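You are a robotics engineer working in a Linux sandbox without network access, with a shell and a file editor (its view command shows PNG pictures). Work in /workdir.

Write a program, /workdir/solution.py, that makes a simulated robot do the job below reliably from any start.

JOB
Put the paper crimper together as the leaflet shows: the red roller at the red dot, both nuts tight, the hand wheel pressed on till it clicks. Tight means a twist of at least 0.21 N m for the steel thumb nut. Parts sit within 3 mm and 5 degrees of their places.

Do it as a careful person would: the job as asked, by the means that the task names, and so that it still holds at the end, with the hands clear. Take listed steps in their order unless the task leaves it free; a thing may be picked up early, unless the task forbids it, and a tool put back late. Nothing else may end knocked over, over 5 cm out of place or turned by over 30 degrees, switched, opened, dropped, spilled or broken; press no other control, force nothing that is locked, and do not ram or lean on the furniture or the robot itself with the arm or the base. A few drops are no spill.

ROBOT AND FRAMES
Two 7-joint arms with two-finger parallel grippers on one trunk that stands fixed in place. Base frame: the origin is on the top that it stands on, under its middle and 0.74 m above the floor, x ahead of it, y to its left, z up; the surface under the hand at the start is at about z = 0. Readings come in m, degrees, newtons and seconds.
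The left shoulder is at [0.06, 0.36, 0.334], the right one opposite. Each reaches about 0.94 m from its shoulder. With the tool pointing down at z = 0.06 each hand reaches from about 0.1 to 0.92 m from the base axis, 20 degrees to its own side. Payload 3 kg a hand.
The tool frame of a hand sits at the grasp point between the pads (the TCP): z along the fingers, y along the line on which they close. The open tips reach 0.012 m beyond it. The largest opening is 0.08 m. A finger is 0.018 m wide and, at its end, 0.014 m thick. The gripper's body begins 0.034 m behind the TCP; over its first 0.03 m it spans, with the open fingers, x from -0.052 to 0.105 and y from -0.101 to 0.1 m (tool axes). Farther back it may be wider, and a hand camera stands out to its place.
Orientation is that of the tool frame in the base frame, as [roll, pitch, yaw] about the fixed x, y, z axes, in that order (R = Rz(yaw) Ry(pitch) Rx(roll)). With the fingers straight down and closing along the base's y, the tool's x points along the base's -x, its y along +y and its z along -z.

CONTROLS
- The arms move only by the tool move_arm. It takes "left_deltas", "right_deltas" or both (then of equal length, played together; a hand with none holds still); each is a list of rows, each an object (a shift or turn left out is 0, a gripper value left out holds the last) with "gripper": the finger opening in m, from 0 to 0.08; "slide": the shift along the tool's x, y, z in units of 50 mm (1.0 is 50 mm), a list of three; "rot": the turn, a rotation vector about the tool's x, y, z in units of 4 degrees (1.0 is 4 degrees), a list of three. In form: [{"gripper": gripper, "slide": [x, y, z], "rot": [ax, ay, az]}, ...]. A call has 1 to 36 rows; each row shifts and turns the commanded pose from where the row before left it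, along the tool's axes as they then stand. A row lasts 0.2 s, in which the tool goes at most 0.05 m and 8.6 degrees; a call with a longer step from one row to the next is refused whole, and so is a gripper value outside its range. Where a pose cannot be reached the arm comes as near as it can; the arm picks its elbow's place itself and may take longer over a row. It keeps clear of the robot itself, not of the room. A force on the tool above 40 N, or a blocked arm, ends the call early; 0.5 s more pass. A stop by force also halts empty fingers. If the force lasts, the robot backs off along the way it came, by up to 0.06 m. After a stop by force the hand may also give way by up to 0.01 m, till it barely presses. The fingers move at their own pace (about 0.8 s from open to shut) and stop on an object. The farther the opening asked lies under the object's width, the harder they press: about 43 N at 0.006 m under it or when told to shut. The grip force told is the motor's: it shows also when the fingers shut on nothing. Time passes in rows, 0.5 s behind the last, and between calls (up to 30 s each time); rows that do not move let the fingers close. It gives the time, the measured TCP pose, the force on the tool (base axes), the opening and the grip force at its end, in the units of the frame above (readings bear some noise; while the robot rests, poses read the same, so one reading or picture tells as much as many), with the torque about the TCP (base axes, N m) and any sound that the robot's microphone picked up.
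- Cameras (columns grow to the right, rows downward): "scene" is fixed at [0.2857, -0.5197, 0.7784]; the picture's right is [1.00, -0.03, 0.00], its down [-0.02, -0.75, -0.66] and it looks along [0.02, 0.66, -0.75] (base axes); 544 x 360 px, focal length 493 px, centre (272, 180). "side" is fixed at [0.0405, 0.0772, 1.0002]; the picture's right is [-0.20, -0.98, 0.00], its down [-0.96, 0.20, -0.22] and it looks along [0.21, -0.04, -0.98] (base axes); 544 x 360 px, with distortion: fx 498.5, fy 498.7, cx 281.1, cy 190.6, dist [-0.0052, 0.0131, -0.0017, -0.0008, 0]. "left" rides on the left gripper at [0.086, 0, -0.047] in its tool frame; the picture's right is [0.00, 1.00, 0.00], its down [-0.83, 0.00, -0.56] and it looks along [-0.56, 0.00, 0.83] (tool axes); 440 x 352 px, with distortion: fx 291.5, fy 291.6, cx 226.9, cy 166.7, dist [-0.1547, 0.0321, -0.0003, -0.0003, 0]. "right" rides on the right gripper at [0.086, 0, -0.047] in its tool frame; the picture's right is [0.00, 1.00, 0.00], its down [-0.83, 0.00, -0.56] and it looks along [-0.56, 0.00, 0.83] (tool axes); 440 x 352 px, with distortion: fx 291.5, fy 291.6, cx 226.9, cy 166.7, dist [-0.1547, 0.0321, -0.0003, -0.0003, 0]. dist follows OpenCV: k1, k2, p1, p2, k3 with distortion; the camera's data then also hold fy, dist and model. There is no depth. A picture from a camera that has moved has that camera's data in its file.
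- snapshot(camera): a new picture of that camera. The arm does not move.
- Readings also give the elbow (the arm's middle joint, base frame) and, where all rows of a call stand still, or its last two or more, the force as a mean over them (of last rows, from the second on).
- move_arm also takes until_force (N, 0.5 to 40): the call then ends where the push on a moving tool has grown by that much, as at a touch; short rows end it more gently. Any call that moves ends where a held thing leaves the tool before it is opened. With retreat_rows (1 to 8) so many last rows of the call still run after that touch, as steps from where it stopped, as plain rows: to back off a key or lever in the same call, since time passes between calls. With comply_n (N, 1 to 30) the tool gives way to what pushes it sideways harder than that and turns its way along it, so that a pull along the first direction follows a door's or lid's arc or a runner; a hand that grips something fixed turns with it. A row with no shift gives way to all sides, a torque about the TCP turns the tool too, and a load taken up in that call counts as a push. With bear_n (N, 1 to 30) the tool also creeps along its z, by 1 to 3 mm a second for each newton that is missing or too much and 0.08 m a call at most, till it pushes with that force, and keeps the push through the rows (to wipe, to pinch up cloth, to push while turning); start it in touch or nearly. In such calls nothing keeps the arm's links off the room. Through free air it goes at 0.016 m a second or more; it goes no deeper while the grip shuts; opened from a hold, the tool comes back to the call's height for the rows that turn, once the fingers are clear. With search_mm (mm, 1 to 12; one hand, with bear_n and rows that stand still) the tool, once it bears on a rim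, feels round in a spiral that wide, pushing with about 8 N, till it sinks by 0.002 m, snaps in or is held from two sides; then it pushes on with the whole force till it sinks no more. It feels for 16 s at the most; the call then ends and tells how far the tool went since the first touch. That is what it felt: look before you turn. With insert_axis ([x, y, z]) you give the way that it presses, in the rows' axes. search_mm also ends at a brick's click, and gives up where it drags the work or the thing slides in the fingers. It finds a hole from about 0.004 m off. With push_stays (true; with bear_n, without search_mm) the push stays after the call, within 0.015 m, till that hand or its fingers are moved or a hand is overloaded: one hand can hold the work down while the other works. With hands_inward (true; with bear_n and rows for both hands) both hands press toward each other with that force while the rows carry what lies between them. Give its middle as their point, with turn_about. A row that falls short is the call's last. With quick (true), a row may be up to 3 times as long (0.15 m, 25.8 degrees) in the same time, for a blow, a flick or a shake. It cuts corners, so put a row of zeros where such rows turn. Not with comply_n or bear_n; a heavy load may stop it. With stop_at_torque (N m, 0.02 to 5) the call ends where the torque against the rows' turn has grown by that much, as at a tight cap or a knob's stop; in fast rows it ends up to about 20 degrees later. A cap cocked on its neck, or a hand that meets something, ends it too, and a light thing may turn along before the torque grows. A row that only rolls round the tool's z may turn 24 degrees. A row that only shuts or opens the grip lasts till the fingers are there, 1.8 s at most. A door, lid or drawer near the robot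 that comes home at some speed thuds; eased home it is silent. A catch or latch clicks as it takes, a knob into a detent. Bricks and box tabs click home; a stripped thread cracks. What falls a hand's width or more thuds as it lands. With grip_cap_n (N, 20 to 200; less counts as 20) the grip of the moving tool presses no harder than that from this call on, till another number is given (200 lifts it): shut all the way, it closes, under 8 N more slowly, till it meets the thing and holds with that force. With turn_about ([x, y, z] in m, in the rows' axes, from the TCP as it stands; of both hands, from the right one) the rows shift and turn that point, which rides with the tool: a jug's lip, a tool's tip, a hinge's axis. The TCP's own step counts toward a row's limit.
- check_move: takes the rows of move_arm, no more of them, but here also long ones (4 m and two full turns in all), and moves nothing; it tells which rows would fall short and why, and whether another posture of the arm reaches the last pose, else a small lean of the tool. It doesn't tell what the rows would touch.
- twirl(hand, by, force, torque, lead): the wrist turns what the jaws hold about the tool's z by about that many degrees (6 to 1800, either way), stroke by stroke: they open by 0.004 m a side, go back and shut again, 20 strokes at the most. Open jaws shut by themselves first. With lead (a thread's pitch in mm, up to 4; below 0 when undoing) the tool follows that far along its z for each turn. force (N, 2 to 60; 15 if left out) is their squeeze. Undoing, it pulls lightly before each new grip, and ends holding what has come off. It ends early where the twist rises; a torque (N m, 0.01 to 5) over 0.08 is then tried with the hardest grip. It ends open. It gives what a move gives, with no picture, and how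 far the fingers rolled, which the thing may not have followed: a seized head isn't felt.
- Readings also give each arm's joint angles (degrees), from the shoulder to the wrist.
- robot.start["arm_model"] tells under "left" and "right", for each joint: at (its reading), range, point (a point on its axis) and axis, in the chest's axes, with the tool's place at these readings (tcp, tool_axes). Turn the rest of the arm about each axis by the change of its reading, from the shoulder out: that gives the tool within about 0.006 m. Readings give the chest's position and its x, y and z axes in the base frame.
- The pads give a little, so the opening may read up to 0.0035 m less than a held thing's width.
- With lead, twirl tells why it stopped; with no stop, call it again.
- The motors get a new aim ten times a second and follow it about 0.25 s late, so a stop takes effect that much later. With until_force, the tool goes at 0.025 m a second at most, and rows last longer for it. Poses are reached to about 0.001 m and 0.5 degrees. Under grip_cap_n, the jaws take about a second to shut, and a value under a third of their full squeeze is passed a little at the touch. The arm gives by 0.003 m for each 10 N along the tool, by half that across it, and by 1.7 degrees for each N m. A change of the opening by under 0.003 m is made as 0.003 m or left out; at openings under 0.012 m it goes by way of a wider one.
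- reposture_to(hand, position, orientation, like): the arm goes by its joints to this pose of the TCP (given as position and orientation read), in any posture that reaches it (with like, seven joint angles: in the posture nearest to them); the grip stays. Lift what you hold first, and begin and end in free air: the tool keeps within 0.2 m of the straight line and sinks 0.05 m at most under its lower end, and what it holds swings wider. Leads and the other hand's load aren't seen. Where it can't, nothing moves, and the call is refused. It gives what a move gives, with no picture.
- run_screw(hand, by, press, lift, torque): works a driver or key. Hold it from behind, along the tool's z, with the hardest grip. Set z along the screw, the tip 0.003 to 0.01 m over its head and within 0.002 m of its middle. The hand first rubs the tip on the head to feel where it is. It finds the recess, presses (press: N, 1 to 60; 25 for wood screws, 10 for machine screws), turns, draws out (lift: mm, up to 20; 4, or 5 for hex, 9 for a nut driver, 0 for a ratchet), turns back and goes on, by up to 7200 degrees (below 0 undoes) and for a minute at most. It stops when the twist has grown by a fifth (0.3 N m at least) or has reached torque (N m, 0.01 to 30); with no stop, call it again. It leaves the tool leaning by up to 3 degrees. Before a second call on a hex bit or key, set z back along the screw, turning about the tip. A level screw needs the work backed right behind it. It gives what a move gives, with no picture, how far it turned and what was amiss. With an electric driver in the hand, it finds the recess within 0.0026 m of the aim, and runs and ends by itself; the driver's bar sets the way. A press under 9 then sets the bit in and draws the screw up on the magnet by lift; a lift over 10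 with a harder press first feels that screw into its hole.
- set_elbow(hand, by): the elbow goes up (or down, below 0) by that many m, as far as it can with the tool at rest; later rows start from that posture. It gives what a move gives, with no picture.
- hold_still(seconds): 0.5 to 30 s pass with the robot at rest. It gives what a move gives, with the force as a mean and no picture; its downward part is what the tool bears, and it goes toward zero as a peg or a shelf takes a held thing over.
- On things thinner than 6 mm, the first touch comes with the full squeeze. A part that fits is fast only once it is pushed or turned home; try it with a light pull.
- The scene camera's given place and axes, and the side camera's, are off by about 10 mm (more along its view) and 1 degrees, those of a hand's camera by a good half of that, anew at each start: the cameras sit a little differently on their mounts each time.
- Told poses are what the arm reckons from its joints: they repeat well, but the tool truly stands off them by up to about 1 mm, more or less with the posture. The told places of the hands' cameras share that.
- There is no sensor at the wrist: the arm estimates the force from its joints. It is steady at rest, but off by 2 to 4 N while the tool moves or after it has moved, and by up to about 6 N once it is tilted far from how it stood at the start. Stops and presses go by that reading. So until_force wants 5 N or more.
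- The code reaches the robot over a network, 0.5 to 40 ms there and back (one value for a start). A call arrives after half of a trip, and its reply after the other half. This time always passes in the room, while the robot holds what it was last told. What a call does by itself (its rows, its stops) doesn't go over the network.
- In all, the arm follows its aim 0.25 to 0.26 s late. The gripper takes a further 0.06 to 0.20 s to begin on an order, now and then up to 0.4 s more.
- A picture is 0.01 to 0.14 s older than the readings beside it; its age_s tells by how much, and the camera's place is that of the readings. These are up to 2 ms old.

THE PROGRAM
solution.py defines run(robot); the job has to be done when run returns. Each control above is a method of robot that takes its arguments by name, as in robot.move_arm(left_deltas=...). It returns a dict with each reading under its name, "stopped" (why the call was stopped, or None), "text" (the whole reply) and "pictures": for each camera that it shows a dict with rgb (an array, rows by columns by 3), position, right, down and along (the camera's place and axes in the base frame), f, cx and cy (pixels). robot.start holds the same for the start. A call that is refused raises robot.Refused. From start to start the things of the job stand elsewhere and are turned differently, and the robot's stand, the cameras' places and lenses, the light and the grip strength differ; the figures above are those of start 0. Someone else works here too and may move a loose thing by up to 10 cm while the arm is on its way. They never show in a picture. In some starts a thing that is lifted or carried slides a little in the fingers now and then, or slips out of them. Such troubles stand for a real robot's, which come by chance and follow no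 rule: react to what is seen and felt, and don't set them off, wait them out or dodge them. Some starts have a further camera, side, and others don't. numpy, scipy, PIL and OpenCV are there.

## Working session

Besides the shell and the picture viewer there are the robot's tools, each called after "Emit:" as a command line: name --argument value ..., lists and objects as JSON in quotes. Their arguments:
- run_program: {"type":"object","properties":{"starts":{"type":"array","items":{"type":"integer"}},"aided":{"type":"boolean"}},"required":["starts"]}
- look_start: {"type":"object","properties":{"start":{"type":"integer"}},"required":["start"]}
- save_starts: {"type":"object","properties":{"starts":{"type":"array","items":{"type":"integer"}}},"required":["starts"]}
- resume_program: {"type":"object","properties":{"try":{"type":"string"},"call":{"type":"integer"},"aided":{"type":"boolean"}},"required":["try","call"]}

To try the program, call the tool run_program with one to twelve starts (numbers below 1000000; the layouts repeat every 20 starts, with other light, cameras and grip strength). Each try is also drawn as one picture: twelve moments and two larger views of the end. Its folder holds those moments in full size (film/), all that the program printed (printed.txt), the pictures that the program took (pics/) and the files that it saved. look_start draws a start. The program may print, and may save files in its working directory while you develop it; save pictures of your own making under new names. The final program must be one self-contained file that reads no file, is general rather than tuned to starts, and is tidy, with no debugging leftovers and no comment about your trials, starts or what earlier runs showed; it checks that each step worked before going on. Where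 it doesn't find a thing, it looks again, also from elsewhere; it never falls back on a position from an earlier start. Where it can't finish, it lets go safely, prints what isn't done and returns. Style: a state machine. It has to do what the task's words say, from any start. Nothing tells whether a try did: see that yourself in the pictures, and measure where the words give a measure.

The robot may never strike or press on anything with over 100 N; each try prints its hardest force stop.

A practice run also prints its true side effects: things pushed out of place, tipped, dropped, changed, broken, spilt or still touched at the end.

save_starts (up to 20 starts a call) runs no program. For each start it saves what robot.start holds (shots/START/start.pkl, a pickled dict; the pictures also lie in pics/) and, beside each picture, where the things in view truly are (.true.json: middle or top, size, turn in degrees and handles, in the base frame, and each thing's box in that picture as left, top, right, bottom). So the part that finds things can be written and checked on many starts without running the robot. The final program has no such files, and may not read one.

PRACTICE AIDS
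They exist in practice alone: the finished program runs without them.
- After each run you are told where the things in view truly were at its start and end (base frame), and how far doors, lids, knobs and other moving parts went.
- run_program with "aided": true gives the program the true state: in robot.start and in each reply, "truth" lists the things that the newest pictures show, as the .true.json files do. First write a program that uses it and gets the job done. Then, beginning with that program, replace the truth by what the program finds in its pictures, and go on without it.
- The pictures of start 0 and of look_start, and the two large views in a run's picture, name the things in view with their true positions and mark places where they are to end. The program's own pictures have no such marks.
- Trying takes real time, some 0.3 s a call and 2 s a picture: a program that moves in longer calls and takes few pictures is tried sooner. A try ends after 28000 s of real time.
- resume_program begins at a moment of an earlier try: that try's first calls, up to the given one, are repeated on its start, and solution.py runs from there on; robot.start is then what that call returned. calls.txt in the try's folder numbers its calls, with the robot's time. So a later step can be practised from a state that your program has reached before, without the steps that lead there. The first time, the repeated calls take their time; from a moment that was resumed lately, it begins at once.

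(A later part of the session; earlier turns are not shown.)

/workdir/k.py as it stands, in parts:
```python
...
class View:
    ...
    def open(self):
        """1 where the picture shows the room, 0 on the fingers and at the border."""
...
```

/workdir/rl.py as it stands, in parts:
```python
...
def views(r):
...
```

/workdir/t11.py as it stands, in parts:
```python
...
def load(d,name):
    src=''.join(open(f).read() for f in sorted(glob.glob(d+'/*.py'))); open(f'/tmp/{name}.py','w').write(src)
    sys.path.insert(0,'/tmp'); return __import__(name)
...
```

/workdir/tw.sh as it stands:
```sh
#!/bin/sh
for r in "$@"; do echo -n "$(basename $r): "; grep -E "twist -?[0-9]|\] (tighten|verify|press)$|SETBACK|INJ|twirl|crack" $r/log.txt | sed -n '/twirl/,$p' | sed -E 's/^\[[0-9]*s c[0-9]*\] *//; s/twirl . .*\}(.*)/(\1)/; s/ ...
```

Emit:
run_program --starts '[107,27,47,109,106,32,105,102]' --aided true

```text
start 107: the program ran to its end; ended at 1564 s after 677 calls; force stops 0; side effects: none; picture: runs/060_start107/film.png
truly, at the start (base frame, m): brass bush middle [0.307, 0.115, 0.008], turned 106.0 degrees; brass bush middle [0.31, 0.241, 0.008], turned 10.0 degrees; spacer sleeve middle [0.476, 0.311, 0.066], turned -91.0 degrees; idle roller middle [0.58, 0.37, 0.055], turned -168.0 degrees; brass bush middle [0.287, 0.177, 0.008], turned -121.0 degrees; brass bush middle [0.238, -0.084, 0.008], turned 175.0 degrees; spacer sleeve middle [0.452, -0.182, 0.066], turned -100.0 degrees; drive roller middle [0.487, -0.028, 0.015], turned -90.0 degrees; bearing plate middle [0.255, 0.306, 0.005], turned -102.0 degrees; steel thumb nut middle [0.334, 0.162, 0.009], turned 168.0 degrees; steel thumb nut middle [0.256, -0.038, 0.009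], turned 58.0 degrees; hand wheel middle [0.488, 0.139, 0.014], turned -105.0 degrees; parts block middle [0.444, 0.281, 0.022], turned -91.0 degrees; paper crimper leaflet middle [0.641, 0.07, 0.133], turned -89.0 degrees; parts block middle [0.427, -0.147, 0.022], turned -100.0 degrees; brass thumb nut middle [0.508, -0.33, 0.009], turned 90.0 degrees
truly, at the end (base frame, m): brass bush middle [0.408, 0.09, 0.019], turned -161.0 degrees; brass bush middle [0.408, 0.059, 0.019], turned 68.0 degrees; spacer sleeve middle [0.408, 0.141, 0.058], turned -61.0 degrees; idle roller middle [0.408, 0.09, 0.062], turned 83.0 degrees; brass bush middle [0.408, 0.091, 0.109], turned -91.0 degrees; brass bush middle [0.408, 0.059, 0.109], turned 75.0 degrees; spacer sleeve middle [0.408, 0.009, 0.058], turned 129.0 degrees; drive roller middle [0.408, 0.059, 0.069], turned -19.0 degrees; bearing plate middle [0.408, 0.075, 0.103], turned -90.0 degrees; steel thumb nut middle [0.408, 0.141, 0.117], turned -43.0 degrees; steel thumb nut middle [0.408, 0.009, 0.117], turned 32.0 degrees; hand wheel middle [0.408, 0.059, 0.133], turned 44.0 degrees
carry: the right hand did not arrive (stopped in row 5 (right hand): the held thing left the tool; the commanded pose is now the measured one)
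lower bush: in place
lower bush: in place
red roller: in place
grasp: the idle roller slid in the fingers
idle roller: in place
sleeve: in place
sleeve: in place
carry: the left hand did not arrive (stopped in row 5 (left hand): the held thing left the tool; the commanded pose is now the measured one)
plate: in place
upper bush: in place
upper bush: in place
thumb nut: in place
thumb nut: in place
hand wheel: in place
The crimper is put together.

start 27: the program ran to its end; ended at 1224 s after 516 calls; force stops 0; side effects: none; picture: runs/060_start27/film.png
truly, at the start (base frame, m): brass bush middle [0.307, 0.115, 0.008], turned 106.0 degrees; brass bush middle [0.31, 0.241, 0.008], turned 10.0 degrees; spacer sleeve middle [0.476, 0.311, 0.066], turned -91.0 degrees; idle roller middle [0.58, 0.37, 0.055], turned -168.0 degrees; brass bush middle [0.287, 0.177, 0.008], turned -121.0 degrees; brass bush middle [0.238, -0.084, 0.008], turned 175.0 degrees; spacer sleeve middle [0.452, -0.182, 0.066], turned -100.0 degrees; drive roller middle [0.487, -0.028, 0.015], turned -90.0 degrees; bearing plate middle [0.255, 0.306, 0.005], turned -102.0 degrees; steel thumb nut middle [0.334, 0.162, 0.009], turned 168.0 degrees; steel thumb nut middle [0.256, -0.038, 0.009], turned 58.0 degrees; hand wheel middle [0.488, 0.139, 0.014], turned -105.0 degrees; paper crimper leaflet middle [0.641, 0.07, 0.133], turned -89.0 degrees; parts block middle [0.427, -0.147, 0.022], turned -100.0 degrees; parts block middle [0.444, 0.281, 0.022], turned -91.0 degrees; brass thumb nut middle [0.508, -0.33, 0.009], turned 90.0 degrees
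truly, at the end (base frame, m): brass bush middle [0.409, 0.06, 0.109], turned 148.0 degrees; brass bush middle [0.408, 0.06, 0.019], turned 81.0 degrees; spacer sleeve middle [0.408, 0.141, 0.058], turned -61.0 degrees; idle roller middle [0.408, 0.09, 0.062], turned 82.0 degrees; brass bush middle [0.408, 0.09, 0.019], turned 119.0 degrees; brass bush middle [0.408, 0.091, 0.109], turned -165.0 degrees; spacer sleeve middle [0.408, 0.009, 0.058], turned 129.0 degrees; drive roller middle [0.409, 0.06, 0.069], turned -19.0 degrees; bearing plate middle [0.408, 0.075, 0.103], turned 90.0 degrees; steel thumb nut middle [0.408, 0.141, 0.117], turned -46.0 degrees; steel thumb nut middle [0.408, 0.009, 0.117], turned 33.0 degrees; hand wheel middle [0.409, 0.06, 0.133], turned 45.0 degrees
lower bush: in place
lower bush: in place
red roller: in place
idle roller: in place
sleeve: in place
sleeve: in place
plate: in place
upper bush: in place
upper bush: in place
thumb nut: in place
thumb nut: in place
hand wheel: in place
The crimper is put together.

start 47: the program ran to its end; ended at 1195 s after 487 calls; force stops 0; side effects: none; picture: runs/060_start47/film.png
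truly, at the start (base frame, m): brass bush middle [0.307, 0.115, 0.008], turned 106.0 degrees; brass bush middle [0.31, 0.241, 0.008], turned 10.0 degrees; spacer sleeve middle [0.476, 0.311, 0.066], turned -91.0 degrees; idle roller middle [0.58, 0.37, 0.055], turned -168.0 degrees; brass bush middle [0.287, 0.177, 0.008], turned -121.0 degrees; brass bush middle [0.238, -0.084, 0.008], turned 175.0 degrees; spacer sleeve middle [0.452, -0.182, 0.066], turned -100.0 degrees; drive roller middle [0.487, -0.028, 0.015], turned -90.0 degrees; bearing plate middle [0.255, 0.306, 0.005], turned -102.0 degrees; steel thumb nut middle [0.334, 0.162, 0.009], turned 168.0 degrees; steel thumb nut middle [0.256, -0.038, 0.009], turned 58.0 degrees; hand wheel middle [0.488, 0.139, 0.014], turned -105.0 degrees; paper crimper leaflet middle [0.641, 0.07, 0.133], turned -89.0 degrees; parts block middle [0.427, -0.147, 0.022], turned -100.0 degrees; parts block middle [0.444, 0.281, 0.022], turned -91.0 degrees; brass thumb nut middle [0.508, -0.33, 0.009], turned 90.0 degrees
truly, at the end (base frame, m): brass bush middle [0.409, 0.06, 0.109], turned 146.0 degrees; brass bush middle [0.408, 0.091, 0.019], turned -110.0 degrees; spacer sleeve middle [0.408, 0.141, 0.058], turned -61.0 degrees; idle roller middle [0.408, 0.091, 0.062], turned 81.0 degrees; brass bush middle [0.408, 0.06, 0.019], turned -51.0 degrees; brass bush middle [0.408, 0.091, 0.109], turned -165.0 degrees; spacer sleeve middle [0.408, 0.009, 0.058], turned 130.0 degrees; drive roller middle [0.408, 0.06, 0.069], turned -19.0 degrees; bearing plate middle [0.408, 0.076, 0.103], turned 90.0 degrees; steel thumb nut middle [0.408, 0.141, 0.117], turned -49.0 degrees; steel thumb nut middle [0.408, 0.009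, 0.117], turned 30.0 degrees; hand wheel middle [0.408, 0.06, 0.133], turned 45.0 degrees
lower bush: in place
lower bush: in place
red roller: in place
grasp: the idle roller slid in the fingers
idle roller: in place
sleeve: in place
sleeve: in place
plate: in place
upper bush: in place
upper bush: in place
thumb nut: in place
thumb nut: in place
hand wheel: in place
The crimper is put together.

start 109: the program ran to its end; ended at 1441 s after 612 calls; force stops 0; side effects: none; picture: runs/060_start109/film.png
truly, at the start (base frame, m): brass bush middle [0.286, 0.323, 0.008], turned 129.0 degrees; brass bush middle [0.457, 0.019, 0.01], turned -60.0 degrees; spacer sleeve middle [0.417, 0.411, 0.066], turned -67.0 degrees; idle roller middle [0.491, 0.267, 0.055], turned -7.0 degrees; brass bush middle [0.407, 0.181, 0.026], turned 15.0 degrees; brass bush middle [0.3, -0.096, 0.018], turned -56.0 degrees; spacer sleeve middle [0.477, -0.079, 0.066], turned -88.0 degrees; drive roller middle [0.512, 0.091, 0.015], turned -11.0 degrees; bearing plate middle [0.284, -0.028, 0.005], turned 115.0 degrees; steel thumb nut middle [0.285, 0.253, 0.009], turned -106.0 degrees; steel thumb nut middle [0.412, 0.047, 0.009], turned 73.0 degrees; hand wheel middle [0.482, 0.137, 0.014], turned -147.0 degrees; paper crimper leaflet middle [0.639, 0.175, 0.133], turned -90.0 degrees; parts block middle [0.4, 0.371, 0.022], turned -67.0 degrees; parts block middle [0.444, -0.05, 0.022], turned -88.0 degrees; brass thumb nut middle [0.508, -0.23, 0.009], turned 90.0 degrees
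truly, at the end (base frame, m): brass bush middle [0.409, 0.16, 0.109], turned 120.0 degrees; brass bush middle [0.408, 0.19, 0.109], turned -129.0 degrees; spacer sleeve middle [0.408, 0.241, 0.058], turned -87.0 degrees; idle roller middle [0.408, 0.19, 0.062], turned 69.0 degrees; brass bush middle [0.408, 0.16, 0.019], turned 35.0 degrees; brass bush middle [0.408, 0.191, 0.019], turned -158.0 degrees; spacer sleeve middle [0.408, 0.109, 0.058], turned -38.0 degrees; drive roller middle [0.408, 0.16, 0.069], turned -34.0 degrees; bearing plate middle [0.408, 0.175, 0.103], turned 90.0 degrees; steel thumb nut middle [0.408, 0.109, 0.117], turned -149.0 degrees; steel thumb nut middle [0.408, 0.241, 0.117], turned 81.0 degrees; hand wheel middle [0.408, 0.16, 0.133], turned 33.0 degrees
lower bush: in place
lower bush: in place
red roller: in place
idle roller: in place
sleeve: in place
sleeve: in place
plate: in place
upper bush: in place
upper bush: in place
thumb nut: in place
thumb nut: in place
hand wheel: in place
The crimper is put together.

start 106: the program ran to its end; ended at 1657 s after 755 calls; force stops 0; side effects: none; picture: runs/060_start106/film.png
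truly, at the start (base frame, m): brass bush middle [0.339, 0.073, 0.026], turned -96.0 degrees; brass bush middle [0.325, 0.216, 0.008], turned 31.0 degrees; spacer sleeve middle [0.42, 0.324, 0.066], turned -87.0 degrees; idle roller middle [0.493, 0.354, 0.055], turned -18.0 degrees; brass bush middle [0.202, -0.097, 0.008], turned -28.0 degrees; brass bush middle [0.328, 0.013, 0.026], turned -115.0 degrees; spacer sleeve middle [0.335, -0.202, 0.066], turned -89.0 degrees; drive roller middle [0.397, 0.003, 0.062], turned -90.0 degrees; bearing plate middle [0.17, 0.092, 0.005], turned 33.0 degrees; steel thumb nut middle [0.197, 0.24, 0.009], turned -135.0 degrees; steel thumb nut middle [0.314, -0.061, 0.009], turned -125.0 degrees; hand wheel middle [0.421, 0.17, 0.014], turned -165.0 degrees; paper crimper leaflet middle [0.582, 0.067, 0.133], turned -88.0 degrees; parts block middle [0.391, 0.291, 0.022], turned -87.0 degrees; parts block middle [0.304, -0.171, 0.022], turned -89.0 degrees
truly, at the end (base frame, m): brass bush middle [0.358, 0.091, 0.019], turned 64.0 degrees; brass bush middle [0.359, 0.091, 0.109], turned 131.0 degrees; spacer sleeve middle [0.358, 0.141, 0.058], turned -136.0 degrees; idle roller middle [0.359, 0.091, 0.062], turned -137.0 degrees; brass bush middle [0.358, 0.06, 0.019], turned 142.0 degrees; brass bush middle [0.358, 0.06, 0.109], turned 96.0 degrees; spacer sleeve middle [0.358, 0.009, 0.058], turned 141.0 degrees; drive roller middle [0.358, 0.06, 0.069], turned -89.0 degrees; bearing plate middle [0.358, 0.076, 0.103], turned -90.0 degrees; steel thumb nut middle [0.358, 0.141, 0.117], turned -140.0 degrees; steel thumb nut middle [0.358, 0.009, 0.117], turned 142.0 degrees; hand wheel middle [0.358, 0.06, 0.133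], turned -154.0 degrees
lower bush: in place
lower bush: in place
red roller: in place
idle roller: in place
sleeve: in place
sleeve: in place
plate: in place
upper bush: in place
upper bush: in place
approach: the nut is no longer where it was
thumb nut: in place
approach: the nut is no longer where it was
thumb nut: in place
hand wheel: in place
The crimper is put together.

start 32: the program ran to its end; ended at 1192 s after 536 calls; force stops 1, the hardest at 40 N; side effects: none; picture: runs/060_start32/film.png
truly, at the start (base frame, m): brass bush middle [0.36, 0.277, 0.008], turned 10.0 degrees; brass bush middle [0.283, 0.295, 0.008], turned -128.0 degrees; spacer sleeve middle [0.481, 0.358, 0.066], turned -81.0 degrees; idle roller middle [0.314, 0.119, 0.055], turned -112.0 degrees; brass bush middle [0.387, -0.202, 0.009], turned 3.0 degrees; brass bush middle [0.31, -0.108, 0.008], turned -100.0 degrees; spacer sleeve middle [0.486, -0.196, 0.066], turned -81.0 degrees; drive roller middle [0.496, -0.049, 0.062], turned -118.0 degrees; bearing plate middle [0.198, 0.031, 0.005], turned -103.0 degrees; steel thumb nut middle [0.317, 0.172, 0.009], turned -74.0 degrees; steel thumb nut middle [0.323, -0.178, 0.009], turned 8.0 degrees; hand wheel middle [0.484, 0.158, 0.014], turned -157.0 degrees; paper crimper leaflet middle [0.645, -0.001, 0.133], turned -89.0 degrees; parts block middle [0.451, -0.171, 0.022], turned -81.0 degrees; parts block middle [0.455, 0.322, 0.022], turned -81.0 degrees; heart tile middle [0.378, -0.283, 0.013], turned -86.0 degrees
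truly, at the end (base frame, m): brass bush middle [0.408, 0.059, 0.019], turned 122.0 degrees; brass bush middle [0.409, 0.059, 0.109], turned -109.0 degrees; spacer sleeve middle [0.408, 0.141, 0.058], turned -50.0 degrees; idle roller middle [0.408, 0.091, 0.062], turned 139.0 degrees; brass bush middle [0.408, 0.091, 0.109], turned 80.0 degrees; brass bush middle [0.408, 0.091, 0.019], turned -171.0 degrees; spacer sleeve middle [0.408, 0.009, 0.058], turned 150.0 degrees; drive roller middle [0.408, 0.059, 0.069], turned -121.0 degrees; bearing plate middle [0.409, 0.075, 0.103], turned -90.0 degrees; steel thumb nut middle [0.408, 0.009, 0.117], turned -101.0 degrees; steel thumb nut middle [0.408, 0.141, 0.117], turned -17.0 degrees; hand wheel middle [0.408, 0.059, 0.133], turned -17.0 degrees
lower bush: in place
lower bush: in place
grasp: the red roller slid in the fingers
red roller: in place
grasp: the idle roller slid in the fingers
idle roller: in place
sleeve: in place
sleeve: in place
plate: in place
upper bush: in place
upper bush: in place
thumb nut: in place
thumb nut: in place
hand wheel: in place
The crimper is put together.

start 105: the program ran to its end; ended at 1146 s after 528 calls; force stops 0; side effects: none; picture: runs/060_start105/film.png
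truly, at the start (base frame, m): brass bush middle [0.242, 0.1, 0.008], turned 8.0 degrees; spacer sleeve middle [0.399, 0.297, 0.066], turned -88.0 degrees; idle roller middle [0.454, 0.146, 0.055], turned -38.0 degrees; brass bush middle [0.487, -0.241, 0.008], turned -168.0 degrees; brass bush middle [0.321, -0.085, 0.008], turned -56.0 degrees; spacer sleeve middle [0.479, -0.166, 0.066], turned -90.0 degrees; drive roller middle [0.508, -0.056, 0.062], turned 149.0 degrees; bearing plate middle [0.184, 0.052, 0.005], turned -31.0 degrees; steel thumb nut middle [0.301, 0.097, 0.009], turned 110.0 degrees; steel thumb nut middle [0.299, 0.04, 0.009], turned 94.0 degrees; hand wheel middle [0.478, 0.019, 0.014], turned -26.0 degrees; paper crimper leaflet middle [0.642, 0.127, 0.133], turned -89.0 degrees; parts block middle [0.37, 0.265, 0.022], turned -88.0 degrees; parts block middle [0.448, -0.135, 0.022], turned -90.0 degrees; brass thumb nut middle [0.508, -0.33, 0.009], turned 90.0 degrees; letter s tile middle [0.443, -0.34, 0.013], turned -93.0 degrees
truly, at the end (base frame, m): brass bush middle [0.408, 0.059, 0.109], turned 50.0 degrees; brass bush middle [0.408, 0.06, 0.019], turned 0.0 degrees; spacer sleeve middle [0.408, 0.009, 0.058], turned -38.0 degrees; idle roller middle [0.408, 0.091, 0.062], turned 32.0 degrees; brass bush middle [0.408, 0.09, 0.109], turned -118.0 degrees; brass bush middle [0.408, 0.091, 0.019], turned 4.0 degrees; spacer sleeve middle [0.408, 0.141, 0.058], turned -74.0 degrees; drive roller middle [0.408, 0.06, 0.069], turned 151.0 degrees; bearing plate middle [0.408, 0.074, 0.103], turned -90.0 degrees; steel thumb nut middle [0.408, 0.009, 0.117], turned 84.0 degrees; steel thumb nut middle [0.408, 0.141, 0.117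], turned 65.0 degrees; hand wheel middle [0.408, 0.06, 0.133], turned -167.0 degrees
lower bush: in place
lower bush: in place
grasp: the red roller slid in the fingers
red roller: in place
grasp: the idle roller slid in the fingers
idle roller: in place
grasp: the sleeve slid in the fingers
sleeve: in place
sleeve: in place
plate: in place
upper bush: in place
upper bush: in place
thumb nut: in place
thumb nut: in place
hand wheel: in place
The crimper is put together.

start 102: the program ran to its end; ended at 1078 s after 437 calls; force stops 0; side effects: none; picture: runs/060_start102/film.png
truly, at the start (base frame, m): brass bush middle [0.294, 0.239, 0.008], turned -37.0 degrees; brass bush middle [0.311, 0.343, 0.008], turned -34.0 degrees; spacer sleeve middle [0.463, 0.335, 0.066], turned -73.0 degrees; idle roller middle [0.481, 0.276, 0.061], turned -73.0 degrees; brass bush middle [0.558, -0.193, 0.008], turned 5.0 degrees; brass bush middle [0.41, 0.109, 0.026], turned -33.0 degrees; spacer sleeve middle [0.476, -0.163, 0.066], turned -102.0 degrees; drive roller middle [0.489, -0.103, 0.068], turned -102.0 degrees; bearing plate middle [0.169, -0.02, 0.005], turned -156.0 degrees; steel thumb nut middle [0.472, 0.154, 0.009], turned -165.0 degrees; steel thumb nut middle [0.303, -0.048, 0.009], turned 103.0 degrees; hand wheel middle [0.494, 0.029, 0.014], turned 113.0 degrees; parts block middle [0.443, 0.296, 0.022], turned -73.0 degrees; paper crimper leaflet middle [0.642, 0.076, 0.133], turned -90.0 degrees; parts block middle [0.452, -0.127, 0.022], turned -102.0 degrees
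truly, at the end (base frame, m): brass bush middle [0.408, 0.091, 0.109], turned 4.0 degrees; brass bush middle [0.408, 0.091, 0.019], turned -174.0 degrees; spacer sleeve middle [0.408, 0.141, 0.058], turned 137.0 degrees; idle roller middle [0.408, 0.091, 0.062], turned -4.0 degrees; brass bush middle [0.408, 0.059, 0.109], turned 32.0 degrees; brass bush middle [0.408, 0.06, 0.019], turned 85.0 degrees; spacer sleeve middle [0.408, 0.009, 0.058], turned -52.0 degrees; drive roller middle [0.408, 0.06, 0.069], turned -102.0 degrees; bearing plate middle [0.408, 0.075, 0.103], turned 90.0 degrees; steel thumb nut middle [0.408, 0.141, 0.117], turned 75.0 degrees; steel thumb nut middle [0.408, 0.009, 0.117], turned 80.0 degrees; hand wheel middle [0.408, 0.06, 0.133], turned -38.0 degrees
lower bush: in place
lower bush: in place
red roller: in place
grasp: the idle roller slid in the fingers
idle roller: in place
sleeve: in place
sleeve: in place
plate: in place
upper bush: in place
upper bush: in place
thumb nut: in place
thumb nut: in place
hand wheel: in place
The crimper is put together.
```

```bash
cd /workdir && for r in runs/060_*; do echo == $r; grep -A40 "INJECTED slide" $r/log.txt | grep "INJECTED\|  sag\|over seat\|true seat" | sed 's/^\[[0-9]*s //' | tr '\n' ' ' | sed 's/  */ /g' | cut -c1-900; echo; done; grep -B8 -A6 "limit at 40" runs/060_start32/log.txt | cut -c1-190; python - <<'E'
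import pickle,numpy as np,glob
for d in sorted(glob.glob('runs/060*/views.pkl')):
  last={}; out=[]
  for x in pickle.load(open(d,'rb')):
    for t in x['truth'] or []:
        if 'leaflet' in t['name']:
            c=np.array(t['centre']); k=t['name']
            if k in last and np.linalg.norm(c-last[k][0])>0.0015: out.append(f"{k[:5]} {last[k][1]}-{x['n']} {x['tag']} {np.linalg.norm(c-last[k][0])*1e3:.0f}mm")
            last[k]=(c,x['n'])
  if out: print(d.split('/')[1],out)
E
grep -h "PLAN.*red roller" runs/060_start{107,27,47}/log.txt | cut -c1-200
```

```text
== runs/060_start102
c90] INJECTED slide 11.5 True c99] sag 10.5 [ -0.4 -0.5 -11.5] c99] over seat [-0.1 0.8 11.5] c102] true seat [-0.6 0.3 0. ] 0 c116] INJECTED slide 10.3 False c118] sag 8.5 [ 0.5 0.3 -9.5] c146] sag -0.5 [ 1.4 -0.1 -1.1] c153] over seat [0.1 0.5 1.4] c170] INJECTED slide 5.1 True c178] over seat [ 0.7 -0.1 4.8] c181] true seat [ 0.5 -0.2 0. ] 0 c195] INJECTED slide 7.4 True c204] sag 9.0 [-0.3 -0.1 -8.2] c204] over seat [ 0.6 -0.1 8.2] c207] true seat [ 0.3 -1.2 0. ] 0 c226] over seat [ 0.6 -0. -0.3] 

== runs/060_start105
c92] INJECTED slide 10.8 False c94] sag 10.0 [ -0.1 1. -10.5] c122] sag 0.5 [-0.1 0.7 -0.8] c129] over seat [0.6 0.9 0.6] c146] INJECTED slide 10.6 False c148] sag 9.0 [ 0.5 0.2 -9.9] c175] sag 0.0 [ 0.2 0.6 -0.1] c182] over seat [0.5 1. 0.5] c185] true seat [0.3 1. 0. ] 0 c199] INJECTED slide 6.1 False c201] sag 6.5 [-0.5 0.7 -6. ] c230] sag 0.5 [-0.3 0.5 -0. ] c237] over seat [0.4 1.1 0.3] c272] INJECTED slide 6.0 False c274] sag 5.0 [-0.2 1. -5.3] c281] over seat [ 0.5 0.5 -0. ] c284] true seat [0.4 0.5 0. ] 0 c303] over seat [ 0.4 0.3 -0.1] 

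== runs/060_start106
c94] INJECTED slide 10.8 True c103] sag 10.0 [ 0.3 0.6 -11.1] c103] over seat [ 0.2 -0.8 11.1] c106] true seat [ 0.5 -0.2 0. ] 0 c120] INJECTED slide 10.3 True c129] sag 11.0 [ 0.7 1. -10.4] c129] over seat [ 0.8 -0.2 10.4] c143] true seat [ 1.5 -0.2 0. ] 0 c155] INJECTED slide 6.5 True c163] over seat [-0. -0.4 7.6] c166] true seat [ 0.5 -0.7 0. ] 0 c180] INJECTED slide 6.2 False c182] sag 6.0 [-0.2 -0.4 -5.8] c189] over seat [ 0.6 -1.2 -0.3] c192] true seat [-0.5 -0.7 0. ] 0 

== runs/060_start107
c179] INJECTED slide 10.3 False c181] sag 10.0 [ -0.4 -0.2 -10.2] c208] sag -1.5 [-0.5 0.2 0.1] c215] over seat [0.1 0.2 0.1] c218] true seat [ 0.1 -0. 0. ] 0 c232] INJECTED slide 5.1 True c240] over seat [-0.9 -0.5 5.2] c243] true seat [-0.9 0.5 0. ] 0 c257] INJECTED slide 6.0 True c265] over seat [0.1 0.5 5.5] c268] true seat [0.1 0.5 0. ] 0 

== runs/060_start109
c203] INJECTED slide 10.5 True c212] sag 10.5 [ -0.1 -0.6 -10.4] c212] over seat [-0.1 -0. 10.4] c215] true seat [-0.3 -0.7 0. ] 0 c229] INJECTED slide 5.6 False c231] sag 5.0 [-0. -0.1 -4.7] c238] over seat [ 0.1 -0.2 -0.1] c241] true seat [-0.2 -0.2 0. ] 0 c255] INJECTED slide 7.1 True c263] over seat [-0.1 0.4 7.5] c266] true seat [-0.3 0.8 0. ] 0 c285] over seat [ 0.5 0.1 -0. ] 

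== runs/060_start27
c138] INJECTED slide 11.5 False c140] sag 0.5 [ 0.5 0. -11.8] c148] sag 10.5 [ -0.9 -0.1 -11.9] c148] over seat [-0.4 -0.1 11.9] c151] true seat [-1.3 -0.3 0. ] 0 c165] INJECTED slide 5.7 False c167] sag 5.5 [-0.2 0.3 -6.3] c174] over seat [-0.1 -0.5 0.4] c177] true seat [-0.4 0.2 0. ] 0 c191] INJECTED slide 5.7 False c193] sag 5.0 [-0.3 -1.1 -5.3] c200] over seat [-0.1 -0. 0.4] c203] true seat [-0.2 -0.8 0. ] 0 

== runs/060_start32
c95] INJECTED slide 14.2 False c97] sag 12.5 [ -0.6 -0.5 -13.1] c125] sag 0.0 [ 0.5 -0.3 -0.6] c132] over seat [-0.3 -0.1 1.1] c149] INJECTED slide 9.8 False c151] sag 8.5 [ 0.1 -0.6 -9.5] c178] sag 0.5 [-0.2 0.1 -0.5] c185] over seat [-0.5 0.4 0.8] c188] true seat [-0.5 0.6 0. ] 0 c202] INJECTED slide 5.9 True c210] over seat [0. 0. 5.7] c213] true seat [-0.4 0.1 0. ] 0 c227] INJECTED slide 5.4 True c235] over seat [ 0.2 -0.5 4.4] c238] true seat [-0.5 0.1 0. ] 0 c259] over seat [ 0.1 0.3 -0.1] 

== runs/060_start47
c140] INJECTED slide 10.7 False c142] sag 10.5 [ -0.2 0.4 -10.9] c170] sag -0.5 [ 0. 0.1 -0.4] c177] over seat [-0.3 1. -0.1] c194] INJECTED slide 5.9 False c196] sag 5.0 [ 1. -0.8 -5.6] c203] over seat [-0.2 -0.3 0.5] c206] true seat [-0.4 -0.4 0. ] 0 c220] INJECTED slide 6.3 True c228] over seat [ 0.2 -0.1 6.5] c231] true seat [-0.3 -0.4 0. ] 0 

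[1113s c495]      move_ l [407.8 140.5 126.3] w42.8 F [0.8, 0.7, -0.3]    
[1114s c496]      move_ l [408.5 141.4 126.3] w42.8 F [0.1, -1.0, -1.7]    
[1114s c496] screw
[1142s c497]      twirl l [407.6 140.8 124. ] w41.8 F [-0.3, 1.0, -0.4] {'torque': 0.294}   720.0
[1143s c498]      move_ l [407.5 140.8 124. ] w41.8 F [-0.3, 1.0, -0.6]    
[1144s c499]      move_ l [407.1 141.3 124. ] w41.8 F [1.2, -0.4, 0.3]    
[1144s c500]      move_ l [408.7 141.3 123.9] w41.8 F [0.7, -0.9, 0.1]    
[1144s c500] screw
[1165s c501]      twirl l [408.2 141.9 124.4] w26.9 F [1.6, -0.2, -0.6] {'torque': 0.294} the force on the tool passed its limit at 40 N (the readings are from after the stop); the commanded
[1166s c502]      move_ l [408.2 141.9 124.3] w41.9 F [0.3, 0.6, -0.8]    
[1167s c503]      move_ l [407.9 142.2 124.3] w41.9 F [0.2, -1.4, -1.2]    
[1167s c504]      move_ l [409.  140.9 123. ] w41.9 F [-1.9, -1.1, -1.2]    
[1167s c504] tighten
[1168s c505]      move_ l [409.  140.6 122.9] w41.9 F [0.5, 0.8, -0.5]    
[1170s c506]      move_ l [408.5 141.3 122.7] w26.9 F [0.5, 1.6, -1.2]    
060_start107 ['paper 136-141 grasp 3mm']
[790s c108]   PLAN 6s left red roller[486.2 -29.1  15. ] t90 s0.53 -> ('red roller', -15.5) cost 12.2 hold [13.9  0.  16.2] | yaw-0 pit-24 o44 c2.9 | yaw-10 pit66 o44 c5.4
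[810s c126]   PLAN 3s left red roller[486.2 -28.8  15. ] t90 s0.58 -> ('red roller', -15.5) cost 12.2 hold [13.9  0.  16.2] | yaw-0 pit-24 o44 c2.9 | yaw-10 pit66 o44 c5.4
[744s c76]   PLAN 11s left red roller[486.8 -28.7  15. ] t90 s0.54 -> ('red roller', -15.5) cost 12.9 hold [ 6.2  0.  11.8] | yaw-0 pit-28 o44 c2.7 | yaw-10 pit62 o44 c6.9
[764s c94]   PLAN 2s left red roller[486.8 -28.7  15. ] t90 s0.58 -> ('red roller', -15.5) cost 12.9 hold [ 6.2  0.  11.8] | yaw-0 pit-28 o44 c2.7 | yaw-10 pit62 o44 c6.9
[762s c78]   PLAN 11s left red roller[486.9 -27.7  15. ] t90 s0.52 -> ('red roller', -15.5) cost 12.9 hold [ 6.2  0.  11.8] | yaw-0 pit-28 o44 c2.7 | yaw-10 pit62 o44 c6.9
[783s c96]   PLAN 3s left red roller[486.8 -28.2  15. ] t90 s0.55 -> ('red roller', -15.5) cost 12.9 hold [ 6.2  0.  11.8] | yaw-1 pit-28 o44 c2.7 | yaw-10 pit62 o44 c6.9
```

```bash
cd /workdir && cat build.sh && ./build.sh && python unused.py; awk 'length>120' solution.py; wc solution.py; grep -n "dev\b\|slides\|truth" solution.py | head
```

```text
#!/bin/sh
cd /workdir; cat src/*.py > k.py; cp k.py solution.py
for f in "$@"; do cat $f >> solution.py; done
python -m py_compile solution.py && echo built
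built
  2499  14742 118896 solution.py
2314:        """Shuts the fingers on the part and lifts it, unless it only needs fastening. One that slides is put back."""
```

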